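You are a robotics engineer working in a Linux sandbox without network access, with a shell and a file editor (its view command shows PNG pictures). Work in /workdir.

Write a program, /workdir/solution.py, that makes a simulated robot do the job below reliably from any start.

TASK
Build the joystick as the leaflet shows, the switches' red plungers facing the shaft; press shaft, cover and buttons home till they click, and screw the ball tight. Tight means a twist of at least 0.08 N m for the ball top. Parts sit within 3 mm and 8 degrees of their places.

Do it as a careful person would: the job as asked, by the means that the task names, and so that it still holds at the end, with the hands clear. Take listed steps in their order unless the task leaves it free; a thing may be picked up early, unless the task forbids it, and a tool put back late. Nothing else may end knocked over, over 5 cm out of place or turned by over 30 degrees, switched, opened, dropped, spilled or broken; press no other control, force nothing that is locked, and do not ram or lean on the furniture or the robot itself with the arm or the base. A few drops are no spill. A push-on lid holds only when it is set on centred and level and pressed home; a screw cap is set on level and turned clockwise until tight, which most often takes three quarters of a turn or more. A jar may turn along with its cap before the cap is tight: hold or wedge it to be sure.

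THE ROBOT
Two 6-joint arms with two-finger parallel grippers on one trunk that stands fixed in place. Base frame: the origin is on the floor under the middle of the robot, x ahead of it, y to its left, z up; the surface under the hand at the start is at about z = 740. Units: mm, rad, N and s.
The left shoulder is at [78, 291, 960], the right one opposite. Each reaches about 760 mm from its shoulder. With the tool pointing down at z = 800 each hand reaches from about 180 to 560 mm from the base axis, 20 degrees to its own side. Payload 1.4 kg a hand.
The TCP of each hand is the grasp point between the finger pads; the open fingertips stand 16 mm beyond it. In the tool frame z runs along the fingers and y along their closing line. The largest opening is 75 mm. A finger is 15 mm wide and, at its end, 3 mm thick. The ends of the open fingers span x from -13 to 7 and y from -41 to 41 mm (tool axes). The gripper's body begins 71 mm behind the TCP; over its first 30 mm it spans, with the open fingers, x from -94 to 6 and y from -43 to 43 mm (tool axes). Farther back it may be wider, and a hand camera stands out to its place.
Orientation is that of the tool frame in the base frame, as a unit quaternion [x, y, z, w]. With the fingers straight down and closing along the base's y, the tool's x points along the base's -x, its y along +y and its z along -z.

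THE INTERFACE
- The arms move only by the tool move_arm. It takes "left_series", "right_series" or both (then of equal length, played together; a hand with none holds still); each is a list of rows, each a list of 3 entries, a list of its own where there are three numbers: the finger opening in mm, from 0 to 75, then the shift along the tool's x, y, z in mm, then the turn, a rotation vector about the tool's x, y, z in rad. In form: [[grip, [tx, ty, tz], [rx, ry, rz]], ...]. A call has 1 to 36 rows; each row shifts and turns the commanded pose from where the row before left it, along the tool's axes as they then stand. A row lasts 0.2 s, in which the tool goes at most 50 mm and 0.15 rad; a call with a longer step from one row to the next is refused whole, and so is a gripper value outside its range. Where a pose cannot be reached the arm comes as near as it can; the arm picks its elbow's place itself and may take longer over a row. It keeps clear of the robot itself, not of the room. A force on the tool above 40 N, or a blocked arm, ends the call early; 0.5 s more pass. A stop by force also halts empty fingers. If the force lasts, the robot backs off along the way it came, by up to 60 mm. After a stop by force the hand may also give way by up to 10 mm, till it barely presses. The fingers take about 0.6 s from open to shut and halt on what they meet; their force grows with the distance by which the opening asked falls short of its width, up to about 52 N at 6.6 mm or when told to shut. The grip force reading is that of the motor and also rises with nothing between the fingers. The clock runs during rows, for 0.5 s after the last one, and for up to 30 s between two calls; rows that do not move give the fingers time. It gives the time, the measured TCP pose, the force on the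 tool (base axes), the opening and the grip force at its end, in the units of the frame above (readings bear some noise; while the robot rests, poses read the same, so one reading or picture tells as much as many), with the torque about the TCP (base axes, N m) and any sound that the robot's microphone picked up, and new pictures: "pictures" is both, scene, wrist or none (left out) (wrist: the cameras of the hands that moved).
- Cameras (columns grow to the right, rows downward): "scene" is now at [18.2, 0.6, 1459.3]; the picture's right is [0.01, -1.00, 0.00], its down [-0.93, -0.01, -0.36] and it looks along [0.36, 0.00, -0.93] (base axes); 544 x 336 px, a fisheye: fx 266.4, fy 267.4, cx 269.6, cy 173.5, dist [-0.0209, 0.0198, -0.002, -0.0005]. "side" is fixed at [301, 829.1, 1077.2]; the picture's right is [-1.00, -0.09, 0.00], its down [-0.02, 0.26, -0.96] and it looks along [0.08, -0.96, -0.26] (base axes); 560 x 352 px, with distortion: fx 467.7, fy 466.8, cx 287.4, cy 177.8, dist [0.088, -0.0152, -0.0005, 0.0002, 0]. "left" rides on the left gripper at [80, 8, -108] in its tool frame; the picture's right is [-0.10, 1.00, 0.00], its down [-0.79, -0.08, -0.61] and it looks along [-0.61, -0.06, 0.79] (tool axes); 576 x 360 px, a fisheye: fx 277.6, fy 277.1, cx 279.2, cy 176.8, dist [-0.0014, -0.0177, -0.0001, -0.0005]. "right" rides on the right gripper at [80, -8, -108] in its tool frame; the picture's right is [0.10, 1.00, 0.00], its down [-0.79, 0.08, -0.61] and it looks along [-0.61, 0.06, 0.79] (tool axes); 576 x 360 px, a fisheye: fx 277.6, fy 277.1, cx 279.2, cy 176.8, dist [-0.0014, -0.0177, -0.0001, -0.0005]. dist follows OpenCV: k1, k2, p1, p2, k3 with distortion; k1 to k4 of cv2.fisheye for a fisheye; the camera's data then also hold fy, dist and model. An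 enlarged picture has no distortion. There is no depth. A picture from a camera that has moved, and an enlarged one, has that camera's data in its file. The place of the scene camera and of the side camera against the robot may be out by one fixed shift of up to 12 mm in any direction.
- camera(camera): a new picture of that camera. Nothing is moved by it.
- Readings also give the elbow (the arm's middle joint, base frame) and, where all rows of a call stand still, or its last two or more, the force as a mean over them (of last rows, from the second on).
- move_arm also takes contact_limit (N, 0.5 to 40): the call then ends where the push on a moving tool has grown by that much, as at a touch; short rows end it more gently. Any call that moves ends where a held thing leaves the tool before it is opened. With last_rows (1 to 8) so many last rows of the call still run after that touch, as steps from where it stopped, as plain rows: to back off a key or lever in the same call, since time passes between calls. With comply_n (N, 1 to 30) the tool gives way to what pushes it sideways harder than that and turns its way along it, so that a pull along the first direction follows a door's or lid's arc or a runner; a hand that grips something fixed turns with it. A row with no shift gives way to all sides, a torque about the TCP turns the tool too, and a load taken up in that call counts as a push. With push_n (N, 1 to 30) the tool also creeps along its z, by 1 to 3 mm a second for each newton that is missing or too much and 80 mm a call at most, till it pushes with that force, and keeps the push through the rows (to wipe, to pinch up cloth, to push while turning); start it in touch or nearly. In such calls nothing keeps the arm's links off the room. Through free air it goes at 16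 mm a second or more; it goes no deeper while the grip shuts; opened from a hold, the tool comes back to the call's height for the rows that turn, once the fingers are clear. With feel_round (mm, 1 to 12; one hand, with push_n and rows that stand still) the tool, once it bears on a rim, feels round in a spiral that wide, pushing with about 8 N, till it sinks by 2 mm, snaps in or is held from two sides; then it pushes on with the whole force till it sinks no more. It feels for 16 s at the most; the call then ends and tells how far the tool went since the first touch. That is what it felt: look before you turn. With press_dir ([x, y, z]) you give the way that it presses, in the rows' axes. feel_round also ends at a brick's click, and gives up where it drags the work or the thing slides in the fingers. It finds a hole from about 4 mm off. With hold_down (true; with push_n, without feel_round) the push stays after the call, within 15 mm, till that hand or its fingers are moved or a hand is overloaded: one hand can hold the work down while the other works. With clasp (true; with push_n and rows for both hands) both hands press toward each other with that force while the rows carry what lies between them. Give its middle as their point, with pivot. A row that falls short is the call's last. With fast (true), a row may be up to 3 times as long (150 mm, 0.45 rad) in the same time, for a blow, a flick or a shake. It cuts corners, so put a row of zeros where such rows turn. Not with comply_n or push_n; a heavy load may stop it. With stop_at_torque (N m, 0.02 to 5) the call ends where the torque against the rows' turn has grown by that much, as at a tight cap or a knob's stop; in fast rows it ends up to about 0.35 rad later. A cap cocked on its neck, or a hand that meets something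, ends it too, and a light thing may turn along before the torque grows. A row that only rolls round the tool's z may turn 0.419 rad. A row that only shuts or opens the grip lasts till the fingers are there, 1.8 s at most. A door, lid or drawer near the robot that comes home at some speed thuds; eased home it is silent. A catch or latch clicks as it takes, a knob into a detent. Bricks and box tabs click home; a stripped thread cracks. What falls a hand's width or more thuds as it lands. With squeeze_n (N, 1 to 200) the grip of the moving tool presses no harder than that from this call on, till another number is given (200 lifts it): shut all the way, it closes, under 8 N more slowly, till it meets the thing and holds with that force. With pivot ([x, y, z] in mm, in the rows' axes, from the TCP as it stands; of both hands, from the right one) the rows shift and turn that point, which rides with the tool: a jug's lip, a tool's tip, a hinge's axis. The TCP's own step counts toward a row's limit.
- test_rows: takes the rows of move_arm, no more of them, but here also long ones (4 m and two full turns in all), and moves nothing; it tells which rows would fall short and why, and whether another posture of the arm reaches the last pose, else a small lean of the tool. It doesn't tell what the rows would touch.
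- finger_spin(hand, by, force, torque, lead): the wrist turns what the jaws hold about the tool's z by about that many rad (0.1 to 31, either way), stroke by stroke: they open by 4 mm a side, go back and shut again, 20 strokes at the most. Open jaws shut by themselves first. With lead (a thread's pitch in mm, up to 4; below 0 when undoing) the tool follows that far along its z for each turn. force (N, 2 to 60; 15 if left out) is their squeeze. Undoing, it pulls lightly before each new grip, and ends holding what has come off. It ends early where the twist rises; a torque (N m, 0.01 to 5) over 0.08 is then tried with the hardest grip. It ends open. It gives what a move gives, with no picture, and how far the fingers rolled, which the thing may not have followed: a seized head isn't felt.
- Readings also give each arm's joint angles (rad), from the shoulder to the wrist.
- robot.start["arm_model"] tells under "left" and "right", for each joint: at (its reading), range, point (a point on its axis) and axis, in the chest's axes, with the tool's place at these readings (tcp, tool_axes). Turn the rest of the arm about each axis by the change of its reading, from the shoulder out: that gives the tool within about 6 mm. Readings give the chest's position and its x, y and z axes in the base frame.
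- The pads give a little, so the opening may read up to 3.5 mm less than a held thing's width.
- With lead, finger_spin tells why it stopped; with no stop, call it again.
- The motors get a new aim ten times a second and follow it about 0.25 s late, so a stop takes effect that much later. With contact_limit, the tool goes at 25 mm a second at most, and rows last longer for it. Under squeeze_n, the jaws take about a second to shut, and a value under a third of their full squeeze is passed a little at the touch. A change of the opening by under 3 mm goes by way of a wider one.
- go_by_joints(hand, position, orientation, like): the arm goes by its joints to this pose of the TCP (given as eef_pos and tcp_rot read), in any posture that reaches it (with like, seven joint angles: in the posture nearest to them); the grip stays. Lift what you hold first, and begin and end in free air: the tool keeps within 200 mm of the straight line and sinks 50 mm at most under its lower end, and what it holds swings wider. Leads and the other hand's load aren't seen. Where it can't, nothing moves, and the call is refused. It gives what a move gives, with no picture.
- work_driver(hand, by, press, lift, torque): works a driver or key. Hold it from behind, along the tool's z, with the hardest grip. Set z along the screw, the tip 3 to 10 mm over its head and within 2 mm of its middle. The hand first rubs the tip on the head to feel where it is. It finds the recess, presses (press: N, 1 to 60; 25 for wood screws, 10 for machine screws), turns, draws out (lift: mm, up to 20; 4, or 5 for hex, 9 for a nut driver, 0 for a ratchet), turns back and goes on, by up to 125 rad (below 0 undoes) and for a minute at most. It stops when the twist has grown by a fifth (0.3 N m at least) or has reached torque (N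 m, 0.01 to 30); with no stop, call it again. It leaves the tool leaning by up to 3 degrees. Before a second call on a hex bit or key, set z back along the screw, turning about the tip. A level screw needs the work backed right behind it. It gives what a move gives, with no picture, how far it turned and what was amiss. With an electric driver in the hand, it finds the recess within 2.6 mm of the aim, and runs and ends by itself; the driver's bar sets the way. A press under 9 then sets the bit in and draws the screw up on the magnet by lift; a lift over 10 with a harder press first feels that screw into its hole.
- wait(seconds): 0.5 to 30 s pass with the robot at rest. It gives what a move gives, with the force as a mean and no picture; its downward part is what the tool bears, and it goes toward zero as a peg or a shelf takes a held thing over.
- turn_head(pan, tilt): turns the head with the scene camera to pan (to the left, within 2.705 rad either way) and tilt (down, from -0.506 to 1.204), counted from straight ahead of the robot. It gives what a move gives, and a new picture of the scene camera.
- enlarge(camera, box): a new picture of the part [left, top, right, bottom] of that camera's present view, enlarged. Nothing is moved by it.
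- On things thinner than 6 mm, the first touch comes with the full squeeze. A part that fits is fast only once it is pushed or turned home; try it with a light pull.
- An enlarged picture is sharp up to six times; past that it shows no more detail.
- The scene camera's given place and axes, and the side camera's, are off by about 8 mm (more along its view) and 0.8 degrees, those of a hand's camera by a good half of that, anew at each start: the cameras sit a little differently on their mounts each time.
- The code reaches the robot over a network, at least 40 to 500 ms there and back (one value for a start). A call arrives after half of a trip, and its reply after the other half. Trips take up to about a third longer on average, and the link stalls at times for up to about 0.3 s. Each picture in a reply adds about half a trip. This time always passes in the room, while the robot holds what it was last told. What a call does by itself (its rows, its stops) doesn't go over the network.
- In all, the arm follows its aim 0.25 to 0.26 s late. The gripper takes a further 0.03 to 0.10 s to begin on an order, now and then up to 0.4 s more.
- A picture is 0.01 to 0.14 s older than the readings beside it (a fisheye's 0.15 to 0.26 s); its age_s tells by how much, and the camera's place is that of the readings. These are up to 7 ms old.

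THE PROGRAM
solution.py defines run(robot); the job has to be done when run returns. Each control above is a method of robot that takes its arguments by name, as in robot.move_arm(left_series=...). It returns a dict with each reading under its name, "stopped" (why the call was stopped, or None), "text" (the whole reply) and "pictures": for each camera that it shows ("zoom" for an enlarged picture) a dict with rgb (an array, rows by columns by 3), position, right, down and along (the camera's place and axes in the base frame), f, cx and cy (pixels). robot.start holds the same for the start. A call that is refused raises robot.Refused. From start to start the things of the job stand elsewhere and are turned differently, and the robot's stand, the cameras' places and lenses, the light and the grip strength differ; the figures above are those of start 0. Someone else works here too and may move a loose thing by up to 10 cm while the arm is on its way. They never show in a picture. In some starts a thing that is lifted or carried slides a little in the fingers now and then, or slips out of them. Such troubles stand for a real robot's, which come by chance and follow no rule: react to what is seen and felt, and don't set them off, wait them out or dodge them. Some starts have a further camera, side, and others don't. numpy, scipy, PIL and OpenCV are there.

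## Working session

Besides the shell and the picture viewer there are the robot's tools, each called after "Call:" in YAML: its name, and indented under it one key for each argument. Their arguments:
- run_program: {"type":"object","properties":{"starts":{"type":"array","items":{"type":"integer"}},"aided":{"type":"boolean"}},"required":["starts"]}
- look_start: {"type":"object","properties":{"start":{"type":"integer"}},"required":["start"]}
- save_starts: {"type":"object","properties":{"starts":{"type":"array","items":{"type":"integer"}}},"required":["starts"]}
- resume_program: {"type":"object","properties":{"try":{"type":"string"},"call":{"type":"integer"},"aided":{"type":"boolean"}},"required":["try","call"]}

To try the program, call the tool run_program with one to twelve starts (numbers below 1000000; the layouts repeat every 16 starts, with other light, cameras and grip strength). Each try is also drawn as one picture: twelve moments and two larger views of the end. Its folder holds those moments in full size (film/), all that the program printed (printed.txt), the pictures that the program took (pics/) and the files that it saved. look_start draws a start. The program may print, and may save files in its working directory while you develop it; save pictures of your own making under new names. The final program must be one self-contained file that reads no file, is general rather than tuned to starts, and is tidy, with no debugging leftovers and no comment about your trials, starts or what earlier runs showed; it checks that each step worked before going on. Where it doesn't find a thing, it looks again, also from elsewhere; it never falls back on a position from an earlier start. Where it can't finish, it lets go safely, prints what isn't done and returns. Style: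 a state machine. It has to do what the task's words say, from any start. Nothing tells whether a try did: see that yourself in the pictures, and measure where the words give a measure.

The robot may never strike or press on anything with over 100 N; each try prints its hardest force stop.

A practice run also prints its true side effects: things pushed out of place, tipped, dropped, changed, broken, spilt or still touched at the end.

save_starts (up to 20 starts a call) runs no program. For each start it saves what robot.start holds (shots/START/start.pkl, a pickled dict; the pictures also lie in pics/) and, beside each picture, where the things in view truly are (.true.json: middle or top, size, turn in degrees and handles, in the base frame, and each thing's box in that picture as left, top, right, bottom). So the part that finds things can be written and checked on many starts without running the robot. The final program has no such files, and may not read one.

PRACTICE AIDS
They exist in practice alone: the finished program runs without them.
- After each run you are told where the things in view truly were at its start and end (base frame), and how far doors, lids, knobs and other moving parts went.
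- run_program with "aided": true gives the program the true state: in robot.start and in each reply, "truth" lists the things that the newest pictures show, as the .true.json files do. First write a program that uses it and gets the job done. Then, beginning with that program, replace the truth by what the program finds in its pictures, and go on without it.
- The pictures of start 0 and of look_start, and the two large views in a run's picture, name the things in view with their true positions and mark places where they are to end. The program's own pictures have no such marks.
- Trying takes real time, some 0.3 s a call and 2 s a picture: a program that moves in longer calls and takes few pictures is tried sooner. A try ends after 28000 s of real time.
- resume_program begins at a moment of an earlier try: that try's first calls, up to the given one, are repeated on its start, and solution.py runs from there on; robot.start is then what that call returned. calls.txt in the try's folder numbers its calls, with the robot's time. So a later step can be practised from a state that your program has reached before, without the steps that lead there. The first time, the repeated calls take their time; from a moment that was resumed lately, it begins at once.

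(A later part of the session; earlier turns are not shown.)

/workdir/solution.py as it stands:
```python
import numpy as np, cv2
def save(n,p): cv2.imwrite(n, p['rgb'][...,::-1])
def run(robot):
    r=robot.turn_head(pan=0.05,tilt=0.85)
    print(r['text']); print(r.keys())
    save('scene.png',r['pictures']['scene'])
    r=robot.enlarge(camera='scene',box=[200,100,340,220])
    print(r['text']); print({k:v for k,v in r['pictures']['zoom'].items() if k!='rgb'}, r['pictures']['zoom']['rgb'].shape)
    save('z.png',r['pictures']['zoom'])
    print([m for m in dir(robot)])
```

View /workdir/runs/002_start3/film.png

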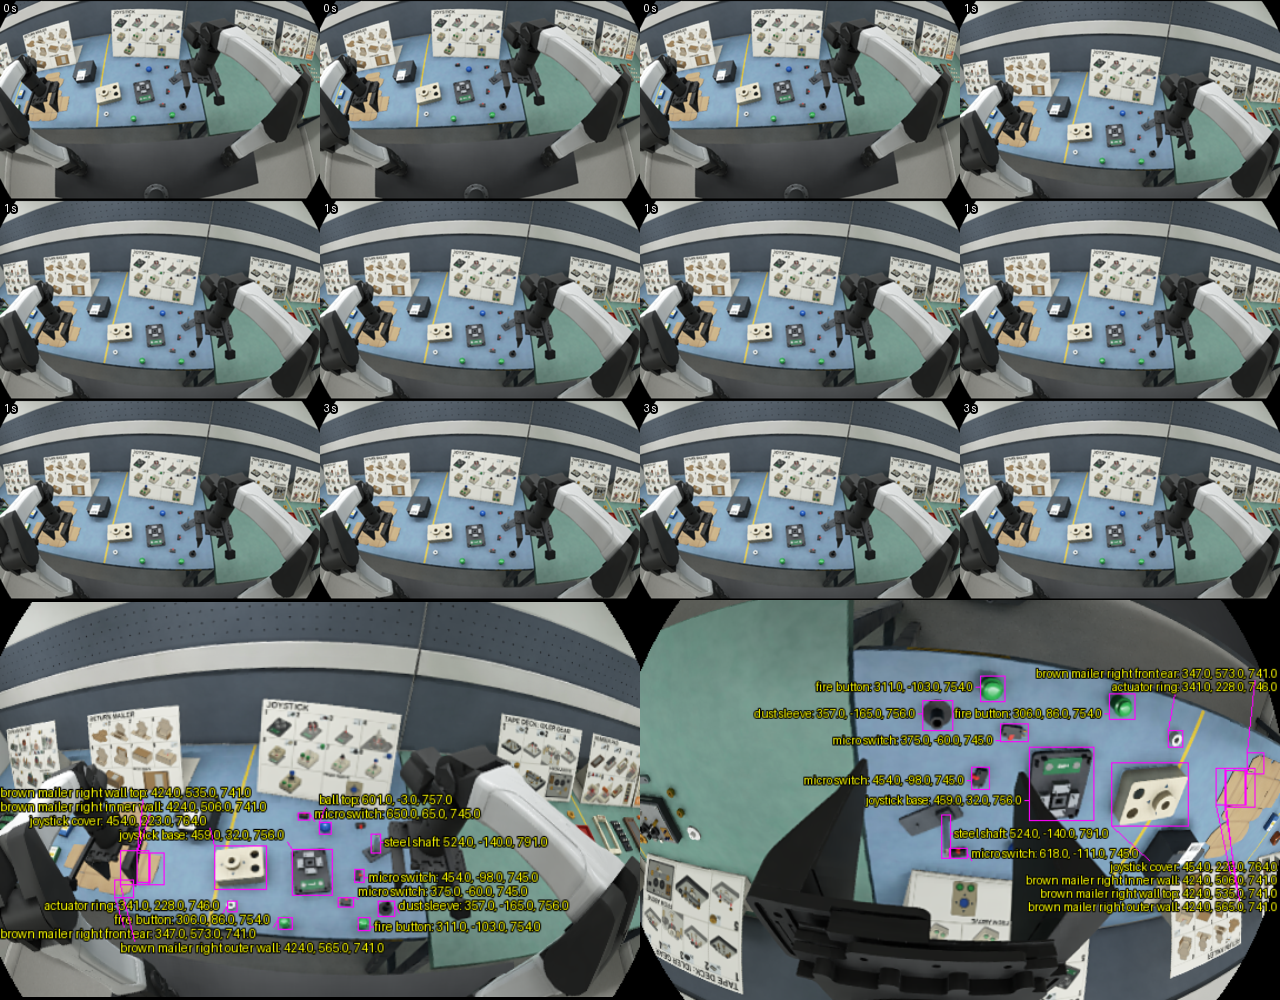

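View /workdir/runs/002_start3/z.png

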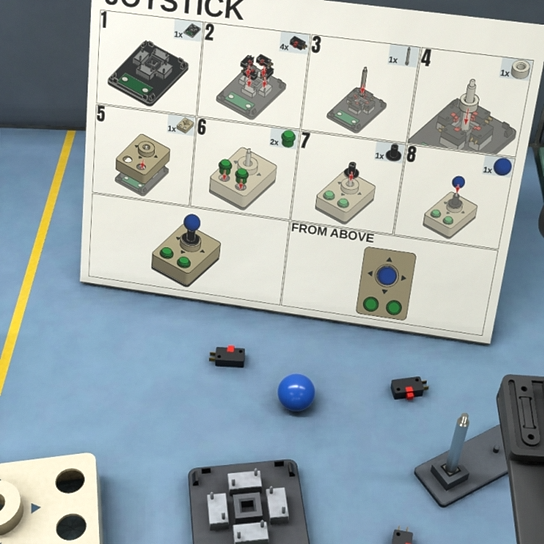

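```bash
cd /workdir; cat > lib0.py <<'E'
import numpy as np, cv2, pickle, time
from scipy.spatial.transform import Rotation as Rot
def save(n,p): cv2.imwrite(n, p['rgb'][...,::-1])
def down(yaw,pitch=0.0):
    return Rot.from_euler('z',yaw).as_matrix()@Rot.from_euler('y',pitch).as_matrix()@np.diag([-1.,1,-1])
def project(p,X):
    X=np.atleast_2d(X)-p['position']
    c=np.stack([X@p['right'],X@p['down'],X@p['along']],1)
    if p.get('model')=='fisheye':
        r=np.hypot(c[:,0],c[:,1]); th=np.arctan2(r,c[:,2]); k=p['dist']
        td=th*(1+k[0]*th**2+k[1]*th**4+k[2]*th**6+k[3]*th**8); s=td/np.maximum(r,1e-9)
        return np.stack([p['cx']+p['f']*c[:,0]*s,p['cy']+p['fy']*c[:,1]*s],1)
    return np.stack([p['cx']+p['f']*c[:,0]/c[:,2],p['cy']+p['f']*c[:,1]/c[:,2]],1)
class Arm:
    def __init__(s,robot,h):
        s.r=robot;s.h=h;s.last=robot.start
        s.p=np.array(robot.start[h+'_eef_pos']);s.R=Rot.from_quat(robot.start[h+'_tcp_rot']).as_matrix();s.g=75
    def rows(s,p,R,g,step=40,hold=0):
        p=np.array(p,float)
        rv=Rot.from_matrix(s.R.T@R).as_rotvec()
        n=int(max(1,np.ceil(np.linalg.norm(p-s.p)/step),np.ceil(np.linalg.norm(rv)/0.14)))
        rows=[];Rc=s.R.copy();d=(p-s.p)/n
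        for i in range(n):
            rows.append([g,(Rc.T@d).tolist(),(rv/n).tolist()]);Rc=Rc@Rot.from_rotvec(rv/n).as_matrix()
        rows+= [[g,[0,0,0],[0,0,0]]]*hold
        return rows
    def go(s,p,R=None,g=None,step=40,hold=0,**kw):
        R=s.R if R is None else R; g=s.g if g is None else g
        r=s.r.move_arm(**{s.h+'_series':s.rows(p,R,g,step,hold)},**kw)
        s.p=np.array(p,float);s.R=R;s.g=g;s.last=r
        e=np.array(r[s.h+'_eef_pos'])-s.p
        er=Rot.from_matrix(Rot.from_quat(r[s.h+'_tcp_rot']).as_matrix()@R.T).as_rotvec()
        print(f"{s.h} t={r['clock']} to {np.round(s.p,1)} err {np.round(e,1)} rot {np.round(np.degrees(er),1)} F {r[s.h+'_wrist_force']} T {r[s.h+'_torque']} gap {r[s.h+'_finger_gap']} {r[s.h+'_finger_force']} stopped {r['stopped']}")
        return r
E
cat lib0.py > solution.py; cat >> solution.py <<'E'
def run(robot):
    r=robot.turn_head(pan=0.05,tilt=0.85)
    T=robot.start['truth']
    print(T)
    for j in range(2):
      for i in range(3):
        r=robot.enlarge(camera='scene',box=[218+40*i,95+40*j,218+40*i+48,95+40*j+48]); save(f'leaf{j}{i}.png',r['pictures']['zoom'])
    A=Arm(robot,'right')
    for name,P in [('base',[459,32,756]),('sw',[454,-98,745]),('sw2',[375,-60,745]),('holder',[524,-140,780]),('sleeve',[357,-165,756]),('button',[311,-103,754])]:
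        P=np.array(P,float)
        r=A.go([P[0]+10,P[1],870],down(0),pictures='wrist',hold=2)
        if name=='base': print(r['text'])
        pic=r['pictures']['right']; save(name+'_w.png',pic)
        u,v=project(pic,P)[0]
        w=110 if name in('base','holder') else 48
        r=robot.enlarge(camera='right',box=[int(u-w),int(v-w),int(u+w),int(v+w)]); save(name+'_z.png',r['pictures']['zoom'])
        print(r['text'],r['pictures']['zoom']['rgb'].shape,{k:v for k,v in r['pictures']['zoom'].items() if k!='rgb'})
E
```

```text
(no output)
```

Call:
run_program:
  starts: [3]
  aided: true

```text
start 3: the program ran to its end; ended at 24 s after 19 calls; force stops 0; side effects: none; picture: runs/003_start3/film.png
truly, at the start (base frame, mm): joystick base middle [459.0, 32.0, 756.0], turned -81.0 degrees; micro switch middle [375.0, -60.0, 745.0], turned 85.0 degrees; micro switch middle [618.0, -111.0, 745.0], turned -78.0 degrees; micro switch middle [454.0, -98.0, 745.0], turned -8.0 degrees; micro switch middle [650.0, 65.0, 745.0], turned 89.0 degrees; actuator ring middle [341.0, 228.0, 746.0], turned 111.0 degrees; dust sleeve middle [357.0, -165.0, 756.0], turned -116.0 degrees; steel shaft middle [524.0, -140.0, 791.0], turned -57.0 degrees; joystick cover middle [454.0, 223.0, 764.0], turned 12.0 degrees; fire button middle [311.0, -103.0, 754.0], turned 35.0 degrees; fire button middle [306.0, 86.0, 754.0], turned 74.0 degrees; ball top middle [601.0, -3.0, 757.0], turned -149.0 degrees; brown mailer right front ear middle [347.0, 573.0, 741.0], turned to -0.0 degrees (shut 90.0, open 0.0); brown mailer right inner wall middle [424.0, 506.0, 741.0], turned to 0.0 degrees (shut 90.0, open 0.0); brown mailer right wall top middle [424.0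, 535.0, 741.0], turned to 0.0 degrees (shut 90.0, open 0.0); brown mailer right outer wall middle [424.0, 565.0, 741.0], turned to -0.0 degrees (shut 90.0, open 0.0)
truly, at the end (base frame, mm): joystick base middle [459.0, 32.0, 756.0], turned -81.0 degrees; micro switch middle [375.0, -60.0, 745.0], turned 85.0 degrees; micro switch middle [618.0, -111.0, 745.0], turned -78.0 degrees; micro switch middle [454.0, -98.0, 745.0], turned -8.0 degrees; micro switch middle [650.0, 65.0, 745.0], turned 89.0 degrees; actuator ring middle [341.0, 228.0, 746.0], turned 111.0 degrees; dust sleeve middle [357.0, -165.0, 756.0], turned -116.0 degrees; steel shaft middle [524.0, -140.0, 791.0], turned -57.0 degrees; joystick cover middle [454.0, 223.0, 764.0], turned 12.0 degrees; fire button middle [311.0, -103.0, 754.0], turned 35.0 degrees; fire button middle [306.0, 86.0, 754.0], turned 74.0 degrees; ball top middle [601.0, -3.0, 757.0], turned -149.0 degrees; brown mailer right front ear middle [347.0, 573.0, 741.0], turned to -0.0 degrees (shut 90.0, open 0.0); brown mailer right inner wall middle [424.0, 506.0, 741.0], turned to 0.0 degrees (shut 90.0, open 0.0); brown mailer right wall top middle [424.0, 535.0, 741.0], turned to 0.0 degrees (shut 90.0, open 0.0); brown mailer right outer wall middle [424.0, 565.0, 741.0], turned to -0.0 degrees (shut 90.0, open 0.0)
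truly, parts that move: brown mailer right front ear turns from 90 (shut) to 0 (open) degrees: -0 at the start, -0 to -0 on the way, -0 at the end; brown mailer right inner wall turns from 90 (shut) to 0 (open) degrees: 0 at the start, 0 to 0 on the way, 0 at the end; brown mailer right wall top turns from 90 (shut) to 0 (open) degrees: 0 at the start, 0 to 0 on the way, 0 at the end; brown mailer right outer wall turns from 90 (shut) to 0 (open) degrees: -0 at the start, -0 to -0 on the way, -0 at the end
d pan, tilt: [0.051, 0.85]
2.02 times; it has an f, cx and cy of its own (576, 576, 3) {'position': array([ 347.1,  -23.8, 1012.3]), 'right': array([-0.0994,  0.995 ,  0.0127]), 'down': array([0.7821, 0.0702, 0.6191]), 'along': array([ 0.6151,  0.0714, -0.7852]), 'f': 559.4, 'cx': 164.5, 'cy': 470.6, 'age_s': 0.165}
right t=11.1 to [464. -98. 870.] err [-43.6 -44.8  21. ] rot [-0.2  0.9 -0.2] F [2.9, 1.8, -0.1] T [0.01, 0.03, -0.02] gap 75.1 0.0 stopped None
5.41 times; it has an f, cx and cy of its own (576, 576, 3) {'position': array([ 341.7, -149.4, 1001.6]), 'right': array([-0.0946,  0.9955, -0.0011]), 'down': array([0.797 , 0.0764, 0.5991]), 'along': array([ 0.5966,  0.0558, -0.8007]), 'f': 1502.2, 'cx': 50.9, 'cy': 639.9, 'age_s': 0.196}
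right t=13.9 to [385. -60. 870.] err [-39.6 -45.9  24.5] rot [0.  0.6 0.2] F [3.9, 2.0, 0.4] T [0.0, 0.02, 0.07] gap 75.1 0.1 stopped None
5.33 times; it has an f, cx and cy of its own (576, 576, 3) {'position': array([ 266.3, -113.3, 1004.2]), 'right': array([-0.1012,  0.9949,  0.0013]), 'down': array([0.7933, 0.0799, 0.6036]), 'along': array([ 0.6004,  0.0621, -0.7972]), 'f': 1480.1, 'cx': 47.3, 'cy': 670.8, 'age_s': 0.173}
right t=17.1 to [ 534. -140.  870.] err [-41.4 -43.9  33.2] rot [ 0.3 -0.8 -0.1] F [-8.4, -1.7, -1.8] T [-0.01, -0.02, -0.06] gap 75.1 0.1 stopped None
2.06 times; it has an f, cx and cy of its own (576, 576, 3) {'position': array([ 410.9, -191.3, 1011.3]), 'right': array([-0.0951,  0.9955,  0.0031]), 'down': array([0.7791, 0.0725, 0.6226]), 'along': array([ 0.6195,  0.0616, -0.7825]), 'f': 570.5, 'cx': 164.7, 'cy': 449.4, 'age_s': 0.198}
right t=20.2 to [ 367. -165.  870.] err [-39.8 -46.6  25.9] rot [0.  0.3 0.1] F [4.7, 0.7, 0.0] T [0.01, 0.03, 0.03] gap 75.1 0.0 stopped None
5.37 times; it has an f, cx and cy of its own (576, 576, 3) {'position': array([ 247.8, -218.8, 1005.3]), 'right': array([-9.99e-02,  9.95e-01,  7.00e-04]), 'down': array([0.791 , 0.079 , 0.6067]), 'along': array([ 0.6036,  0.0611, -0.7949]), 'f': 1491.1, 'cx': 34.1, 'cy': 650.1, 'age_s': 0.19}
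right t=22.8 to [ 321. -103.  870.] err [-40.1 -45.2  26. ] rot [0.1 0.3 0.1] F [3.8, 0.7, -0.1] T [0.0, 0.04, 0.03] gap 75.1 0.0 stopped None
5.37 times; it has an f, cx and cy of its own (576, 576, 3) {'position': array([ 201.2, -155.8, 1005.8]), 'right': array([-0.0995,  0.9951,  0.0031]), 'down': array([0.7912, 0.0772, 0.6067]), 'along': array([ 0.6035,  0.0628, -0.7949]), 'f': 1491.1, 'cx': 45.9, 'cy': 655.8, 'age_s': 0.179}
```

```bash
cd /workdir; cut -c1-400 runs/003_start3/printed.txt | head -30; cat > mont.py <<'E'
import sys,cv2,numpy as np,glob
def mont(files,out,cols=3,size=None,label=True):
    ims=[]
    for f in files:
        im=cv2.imread(f) if isinstance(f,str) else f
        if size: s=size/max(im.shape[:2]); im=cv2.resize(im,None,fx=s,fy=s,interpolation=cv2.INTER_AREA if s<1 else cv2.INTER_CUBIC)
        if label and isinstance(f,str): cv2.putText(im,'/'.join(f.split('/')[-3:])[-34:].replace('/pics',''),(3,14),0,0.45,(0,255,255),1)
        ims.append(im)
    H=max(i.shape[0] for i in ims);W=max(i.shape[1] for i in ims)
    rows=-(-len(ims)//cols);M=np.zeros((rows*H,cols*W,3),np.uint8)
    for k,i in enumerate(ims): M[k//cols*H:k//cols*H+i.shape[0],k%cols*W:k%cols*W+i.shape[1]]=i
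    cv2.imwrite(out,M)
if __name__=='__main__':
    mont(sys.argv[4:],sys.argv[1],int(sys.argv[2]),int(sys.argv[3]) or None)
E
python3 mont.py pics/m.png 3 0 runs/003_start3/leaf*.png; python3 mont.py pics/m2.png 3 0 runs/003_start3/*_z.png
```

```text
[{'name': 'joystick base', 'centre': [459.0, 32.0, 756.0], 'size': [96.0, 132.0, 33.0], 'yaw': -81.0, 'tilt': 0, 'foot_top_z': [740.0, 773.0]}, {'name': 'micro switch', 'centre': [375.0, -60.0, 745.0], 'size': [34.0, 20.0, 10.0], 'yaw': 85.0, 'tilt': 0, 'foot_top_z': [740.0, 750.0]}, {'name': 'micro switch', 'centre': [618.0, -111.0, 745.0], 'size': [34.0, 20.0, 10.0], 'yaw': -78.0, 'tilt': 0, 'fo
right t=8.2 to [469.  32. 870.] err [-41.9 -48.5  32.4] rot [ 0.5 -0.1  0.1] F [-1.9, -1.9, -0.7] T [0.03, 0.05, 0.03] gap 75.1 0.0 stopped None
clock: 8.2
left_eef_pos: [282.9, 431.3, 955.4]
left_tcp_rot: [-0.002, 1.0, 0.007, -0.003]
left_wrist_force: [0.4, 0.0, 0.3]
left_torque: [0.02, 0.02, 0.02]
left_finger_gap: 74.8
left_finger_force: 0.0
left_joint angles: [-0.45, 0.099, 0.0, 1.82, 1.22, 1.585, -0.445]
left_elbow: [101.6, 319.2, 1220.3]
right_eef_pos: [427.1, -16.5, 902.4]
right_tcp_rot: [-0.001, 1.0, 0.004, 0.001]
right_wrist_force: [-1.9, -1.9, -0.7]
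right_torque: [0.03, 0.05, 0.03]
right_finger_gap: 75.1
right_finger_force: 0.0
right_joint angles: [0.602, 1.077, 0.0, 0.506, 1.553, 1.564, 0.6]
right_elbow: [266.5, -159.1, 1086.1]
right hand out of reach, approached as far as the arm can: row 7 (row 7: joint 4 at its end (1 is at the shoulder); short by 29.0 mm and 0.0 rad)
right joints allow a turn about the tool's z of: [1.396, 0.0]
chest position: [0.1, -0.0, 960.0]
chest axes: [[1.0, 0.0, 0.0], [0.0, 1.0, 0.0], [0.0, 0.0, 1.0]]
head pan, tilt: [0.051, 0.85]
2.02 times; it has an f, cx and cy of its own (576, 576, 3) {'position': array([ 347.1,  -23.8, 1012.3]), 'right': array([-0.0994,  0.995 ,  0.0127]), 'down': array([0.7821, 0.0702, 0.6191]), 'along': array([ 0.6151,  0.0714, -0.7852]), 'f': 559.4, 'cx': 164.5, 'cy': 470.6, 'age_s': 0.165}
right t=11.1 to [464. -98. 870.] err [-43.6 -44.8  21. ] rot [-0.2  0.9 -0.2] F [2.9, 1.8, -0.1] T [0.01, 0.03, -0.02] gap 75.1 0.0 stopped None
5.41 times; it has an f, cx and cy of its own (576, 576, 3) {'position': array([ 341.7, -149.4, 1001.6]), 'right': array([-0.0946,  0.9955, -0.0011]), 'down': array([0.797 , 0.0764, 0.5991]), 'along': array([ 0.5966,  0.0558, -0.8007]), 'f': 1502.2, 'cx': 50.9, 'cy': 639.9, 'age_s': 0.196}
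right t=13.9 to [385. -60. 870.] err [-39.6 -45.9  24.5] rot [0.  0.6 0.2] F [3.9, 2.0, 0.4] T [0.0, 0.02, 0.07] gap 75.1 0.1 stopped None
5.33 times; it has an f, cx and cy of its own (576, 576, 3) {'position': array([ 266.3, -113.3, 1004.2]), 'right': array([-0.1012,  0.9949,  0.0013]), 'down': array([0.7933, 0.0799, 0.6036]), 'along': array([ 0.6004,  0.0621, -0.7972]), 'f': 1480.1, 'cx': 47.3, 'cy': 670.8, 'age_s': 0.173}
right t=17.1 to [ 534. -140.  870.] err [-41.4 -43.9  33.2] rot [ 0.3 -0.8 -0.1] F [-8.4, -1.7, -1.8] T [-0.01, -0.02, -0.06] gap 75.1 0.1 stopped None
```

View /workdir/pics/m.png

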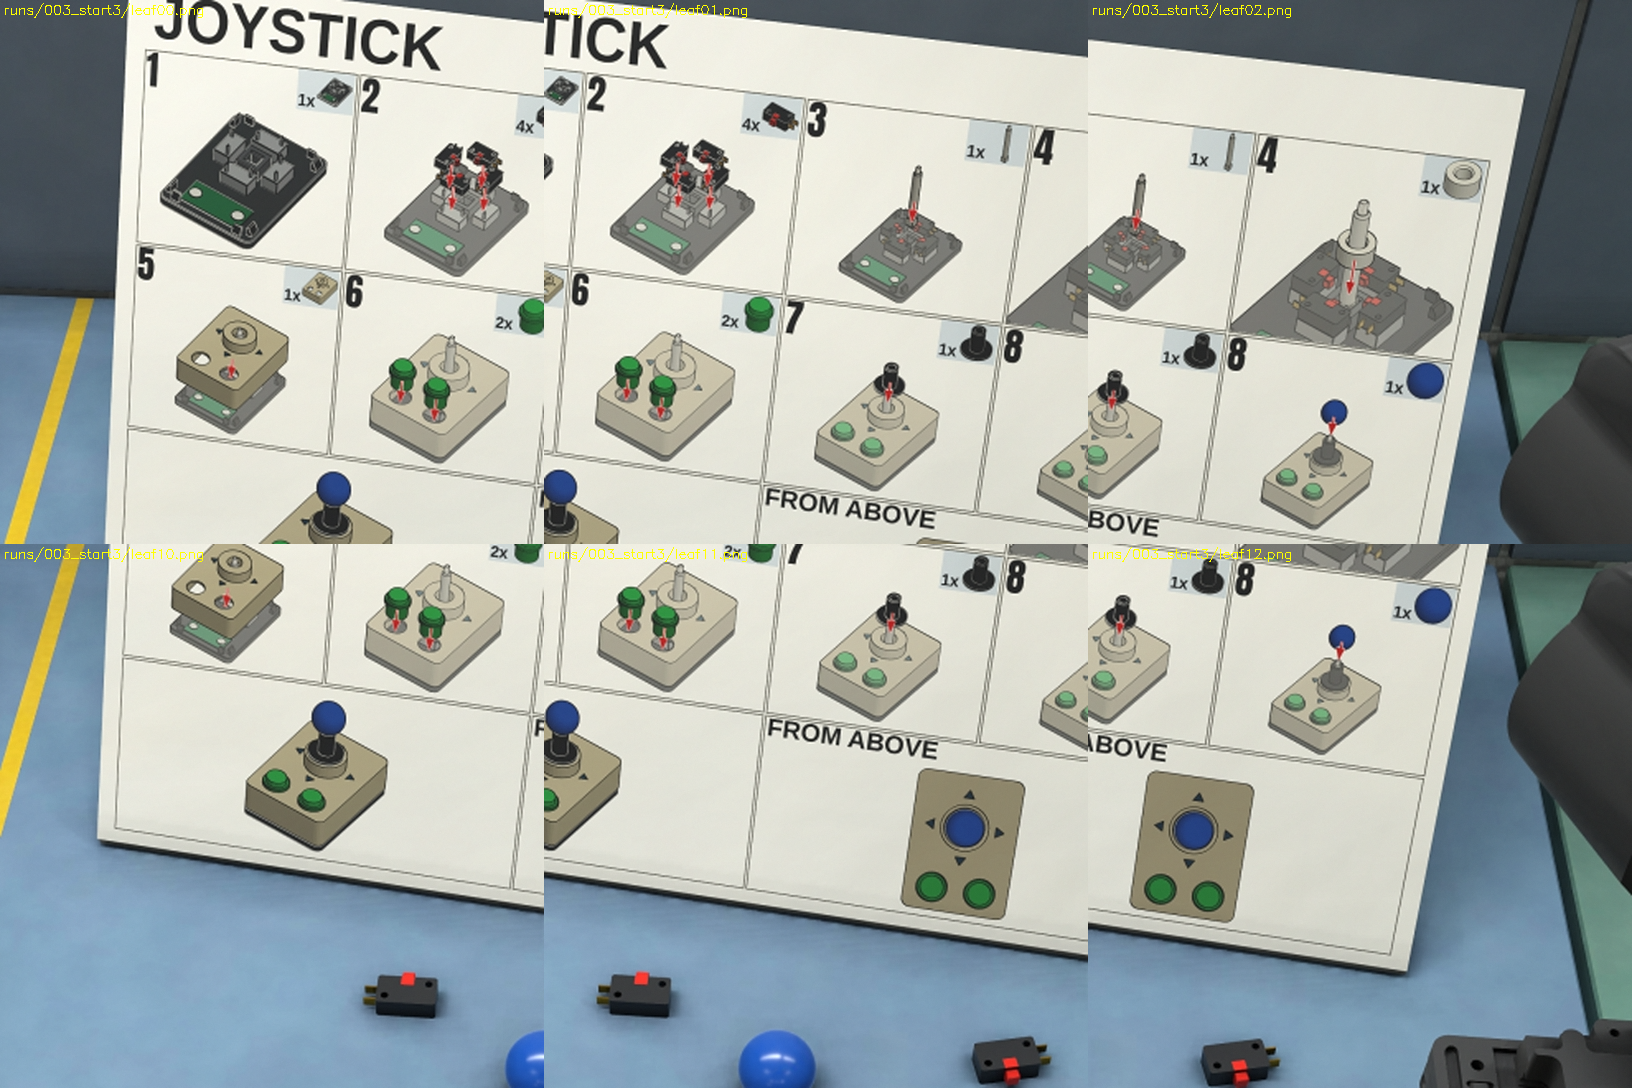

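View /workdir/pics/m2.png

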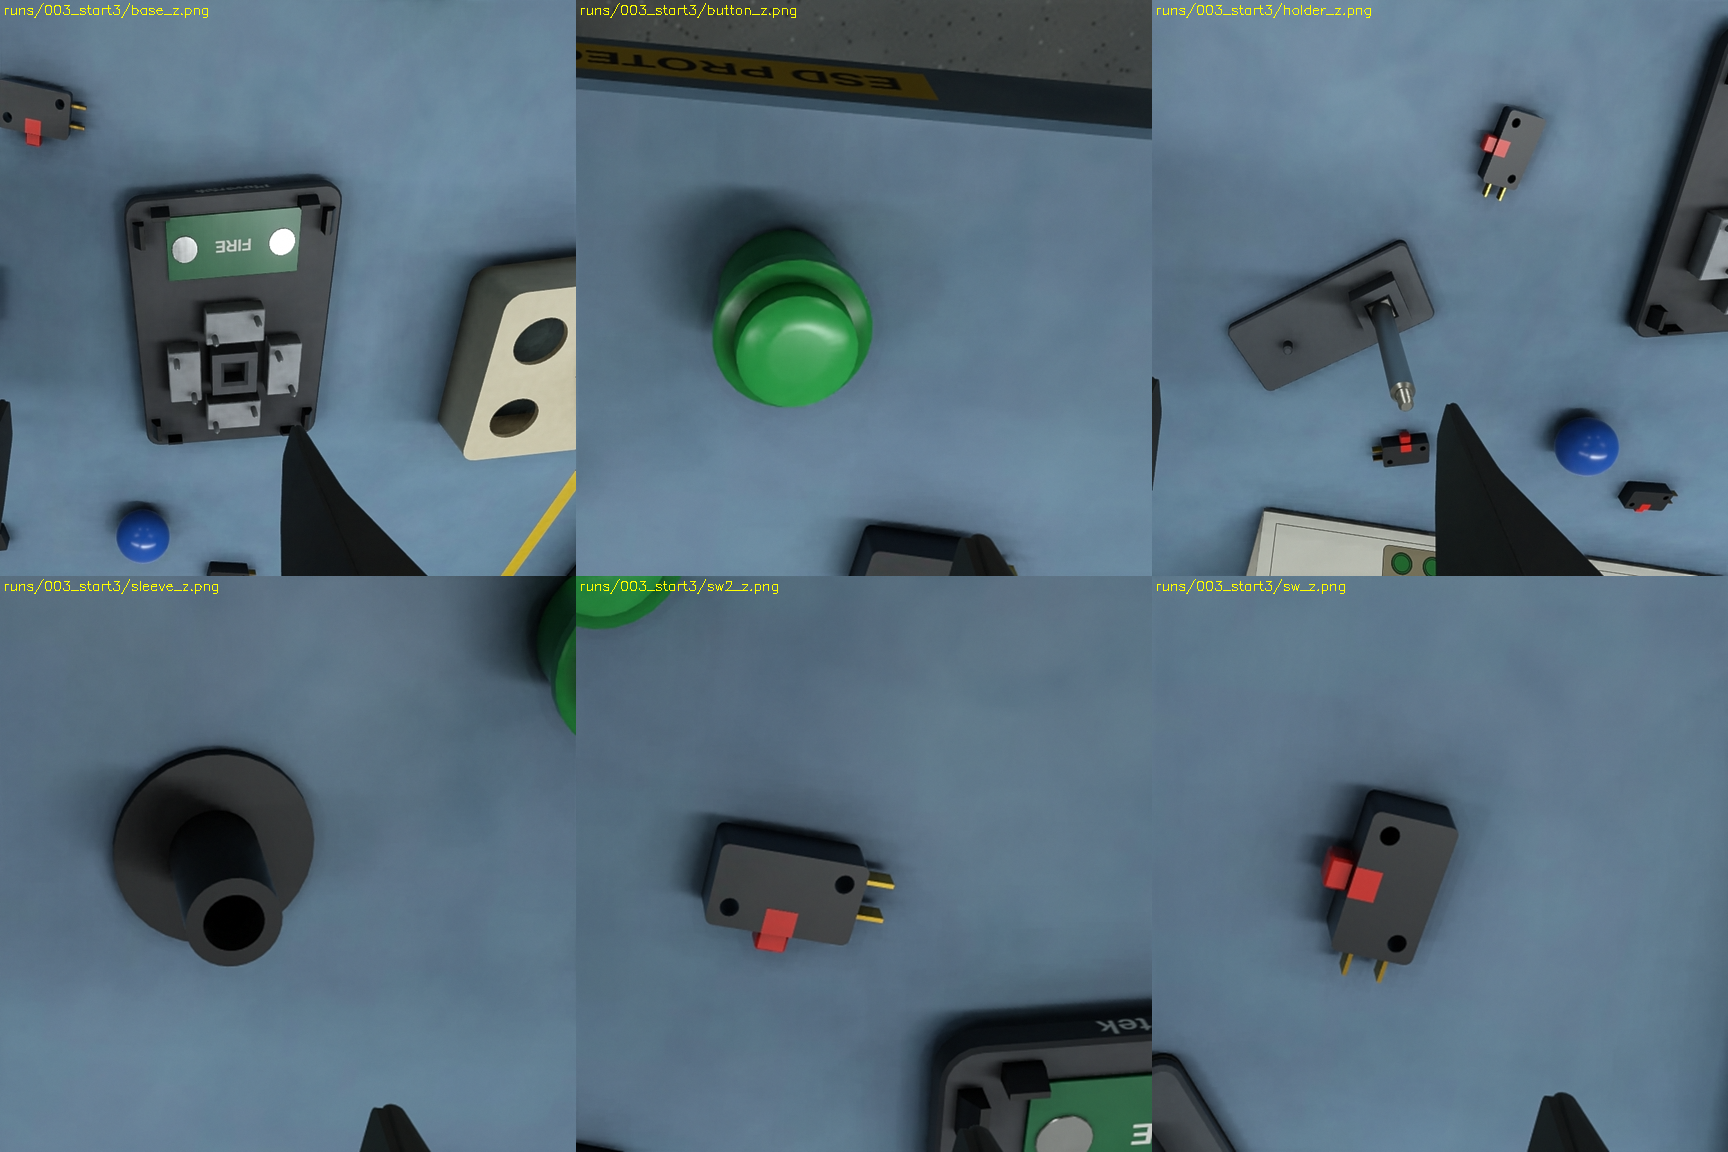

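```bash
cd /workdir; cat > kin0.py <<'E'
import numpy as np, pickle
from scipy.spatial.transform import Rotation as Rot
np.set_printoptions(precision=2,suppress=True,linewidth=160)
IDX=[0,1,3,4,5,6]
def fkm(m,q):
    R=np.eye(3);t=np.zeros(3);P=[];A=[]
    for i,j in enumerate(IDX):
        a=np.array(m['axis'][j]);a=a/np.linalg.norm(a);p=np.array(m['point'][j])
        P.append(R@p+t);A.append(R@a)
        Q=Rot.from_rotvec(a*(q[i]-m['at'][j])).as_matrix()
        t=R@(p-Q@p)+t;R=R@Q
    return R@np.array(m['tcp'])+t,R@np.array(m['tool_axes']).T,np.array(P),np.array(A)
if __name__=='__main__':
  for s in (0,3,7,12):
    st=pickle.load(open(f'shots/{s}/start.pkl','rb'))
    for h in('left','right'):
        m=st['arm_model'][h]
        p,R,P,A=fkm(m,[0,0,np.pi/2,np.pi/2,np.pi/2,0])
        print(s,h,p,R.ravel(),P.ravel(), st[h+'_elbow'], m['point'][3], np.array(st[h+'_eef_pos'])-m['tcp'])
        if s==0: print(A)
E
python3 kin0.py
```

```text
0 left [280.94 300.04  83.74] [-1.  0. -0.  0.  1.  0.  0.  0. -1.] [ 60.   300.   -40.9   79.95 300.     0.    80.02 300.01 263.97 325.02 299.99 323.99 364.44 300.   249.95 325.   300.04 214.69] [121.4, 266.5, 1217.5] [121.2, 267.3, 259.3] [  0.1   0.2 960. ]
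[[ 0.  0. -1.]
 [ 0.  1.  0.]
 [ 0.  1.  0.]
 [ 0.  1. -0.]
 [ 1. -0. -0.]
 [ 0. -0.  1.]]
0 right [ 281.01 -300.01   83.64] [-1. -0.  0. -0.  1.  0.  0.  0. -1.] [  60.   -300.    -40.9    80.03 -300.     -0.     79.96 -300.    263.94  324.99 -299.94  323.95  364.51 -299.98  249.94  324.99 -300.03  214.65] [146.9, -242.6, 1209.9] [147.8, -243.0, 250.0] [  0.1   0.1 960.2]
[[ 0.  0.  1.]
 [ 0.  1.  0.]
 [ 0.  1. -0.]
 [ 0.  1.  0.]
 [-1. -0.  0.]
 [ 0.  0. -1.]]
3 left [281.02 300.06  83.66] [-1. -0.  0. -0.  1.  0. -0.  0. -1.] [ 60.   300.   -40.9   79.99 300.01   0.    80.02 300.02 264.03 325.01 300.01 323.99 364.54 299.98 250.04 324.99 300.01 214.69] [101.6, 319.2, 1220.3] [101.8, 320.2, 262.7] [  0.    0.  960.2]
3 right [ 280.99 -299.99   83.7 ] [-1.  0. -0.  0.  1.  0.  0.  0. -1.] [  60.   -300.    -40.9    80.   -300.01    0.     80.04 -300.    263.99  325.01 -299.95  323.97  364.56 -300.01  250.01  324.99 -299.97  214.67] [105.1, -280.1, 1224.4] [101.7, -280.4, 262.7] [  0.2   0.  960.1]
7 left [281.05 300.    83.67] [-1. -0. -0. -0.  1.  0.  0.  0. -1.] [ 60.   300.   -40.9   80.02 299.99  -0.    80.04 299.97 263.97 325.   299.99 324.   364.51 300.   249.99 325.01 299.97 214.69] [155.3, 235.0, 1207.0] [154.9, 236.0, 246.5] [  0.    0.1 960. ]
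7 right [ 281.05 -300.05   83.68] [-1.  0. -0.  0.  1. -0.  0. -0. -1.] [  60.   -300.    -40.9    80.   -300.02    0.     80.05 -299.99  264.01  324.98 -299.96  323.97  364.47 -299.99  249.93  324.98 -299.99  214.67] [122.0, -265.8, 1218.8] [122.6, -266.1, 259.0] [  0.1   0.3 960.3]
12 left [281.01 300.05  83.74] [-1.  0. -0.  0.  1.  0.  0.  0. -1.] [ 60.   300.   -40.9   79.97 299.93  -0.    80.02 299.99 264.05 325.06 299.99 324.03 364.5  300.   249.95 325.05 299.98 214.73] [131.6, 262.2, 1216.7] [129.6, 261.1, 257.2] [ -0.2  -0.2 959.9]
12 right [ 281.02 -299.98   83.71] [-1.  0.  0.  0.  1.  0.  0.  0. -1.] [  60.   -300.    -40.9    80.03 -299.98    0.     80.05 -299.97  264.02  325.07 -300.    323.95  364.55 -300.05  249.96  325.01 -300.07  214.75] [144.3, -250.9, 1218.0] [142.2, -248.8, 252.6] [ -0.1   0.2 960. ]
```

```bash
cd /workdir; cat lib0.py > solution.py; cat >> solution.py <<'E'
def run(robot):
    t0=time.time()
    A=Arm(robot,'right'); log=[]
    def go(p,R=None,**k):
        r=A.go(p,R,**k); log.append((A.p.copy(),A.R.copy(),{k:v for k,v in r.items() if k not in('pictures','truth')})); return r
    P=np.array([360,-60,860.])
    go(P,down(0.6),hold=3)
    go(P,hold=5)
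    for ax in range(3):
        for d in [1.5]*8+[-1.5]*16+[1.5]*8:
            P=P.copy();P[ax]+=d; go(P,hold=1)
    for ax in range(3):
        for d in [1]*6+[-1]*12+[1]*6:
            v=np.zeros(3);v[ax]=d*0.01; go(P,A.R@Rot.from_rotvec(v).as_matrix(),hold=1)
    pickle.dump((robot.start['arm_model'],log),open('log.pkl','wb'))
    print('real',time.time()-t0)
E
sed -i 's/^        print(f"{s.h} t=/        if 0: print(f"{s.h} t=/' solution.py
```

```text
(no output)
```

Call:
run_program:
  starts: [0]

```text
start 0: the program ran to its end; ended at 170 s after 170 calls; force stops 0; side effects: none; picture: runs/004_start0/film.png
truly, at the start (base frame, mm): joystick base middle [356.0, 22.0, 756.0], turned -113.0 degrees; micro switch middle [246.0, -57.0, 745.0], turned 68.0 degrees; micro switch middle [225.0, -131.0, 745.0], turned 61.0 degrees; micro switch middle [498.0, 88.0, 745.0], turned 84.0 degrees; micro switch middle [212.0, 12.0, 745.0], turned -93.0 degrees; actuator ring middle [476.0, -25.0, 746.0], turned -29.0 degrees; dust sleeve middle [334.0, -97.0, 756.0], turned -6.0 degrees; steel shaft middle [411.0, -91.0, 791.0], turned -89.0 degrees; joystick cover middle [430.0, 205.0, 764.0], turned 142.0 degrees; fire button middle [231.0, 74.0, 754.0], turned -118.0 degrees; fire button middle [248.0, 221.0, 754.0], turned -172.0 degrees; ball top middle [296.0, -184.0, 757.0], turned 57.0 degrees; parts holder middle [412.0, -118.0, 748.0], turned -89.0 degrees; address label middle [463.0, 385.0, 815.0], turned -90.0 degrees; label feeder middle [507.0, 385.0, 777.0], turned -90.0 degrees; leaflet middle [657.0, 70.0, 873.0], turned -96.0 degrees
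truly, at the end (base frame, mm): joystick base middle [356.0, 22.0, 756.0], turned -113.0 degrees; micro switch middle [246.0, -57.0, 745.0], turned 68.0 degrees; micro switch middle [225.0, -131.0, 745.0], turned 61.0 degrees; micro switch middle [498.0, 88.0, 745.0], turned 84.0 degrees; micro switch middle [212.0, 12.0, 745.0], turned -93.0 degrees; actuator ring middle [476.0, -25.0, 746.0], turned -29.0 degrees; dust sleeve middle [334.0, -97.0, 756.0], turned -6.0 degrees; steel shaft middle [411.0, -91.0, 791.0], turned -89.0 degrees; joystick cover middle [430.0, 205.0, 764.0], turned 142.0 degrees; fire button middle [231.0, 74.0, 754.0], turned -118.0 degrees; fire button middle [248.0, 221.0, 754.0], turned -172.0 degrees; ball top middle [296.0, -184.0, 757.0], turned 57.0 degrees; parts holder middle [412.0, -118.0, 748.0], turned -89.0 degrees; leaflet middle [657.0, 70.0, 873.0], turned -96.0 degrees; address label middle [463.0, 385.0, 815.0], turned -90.0 degrees; label feeder middle [507.0, 385.0, 777.0], turned -90.0 degrees
real 117.66839551925659
```

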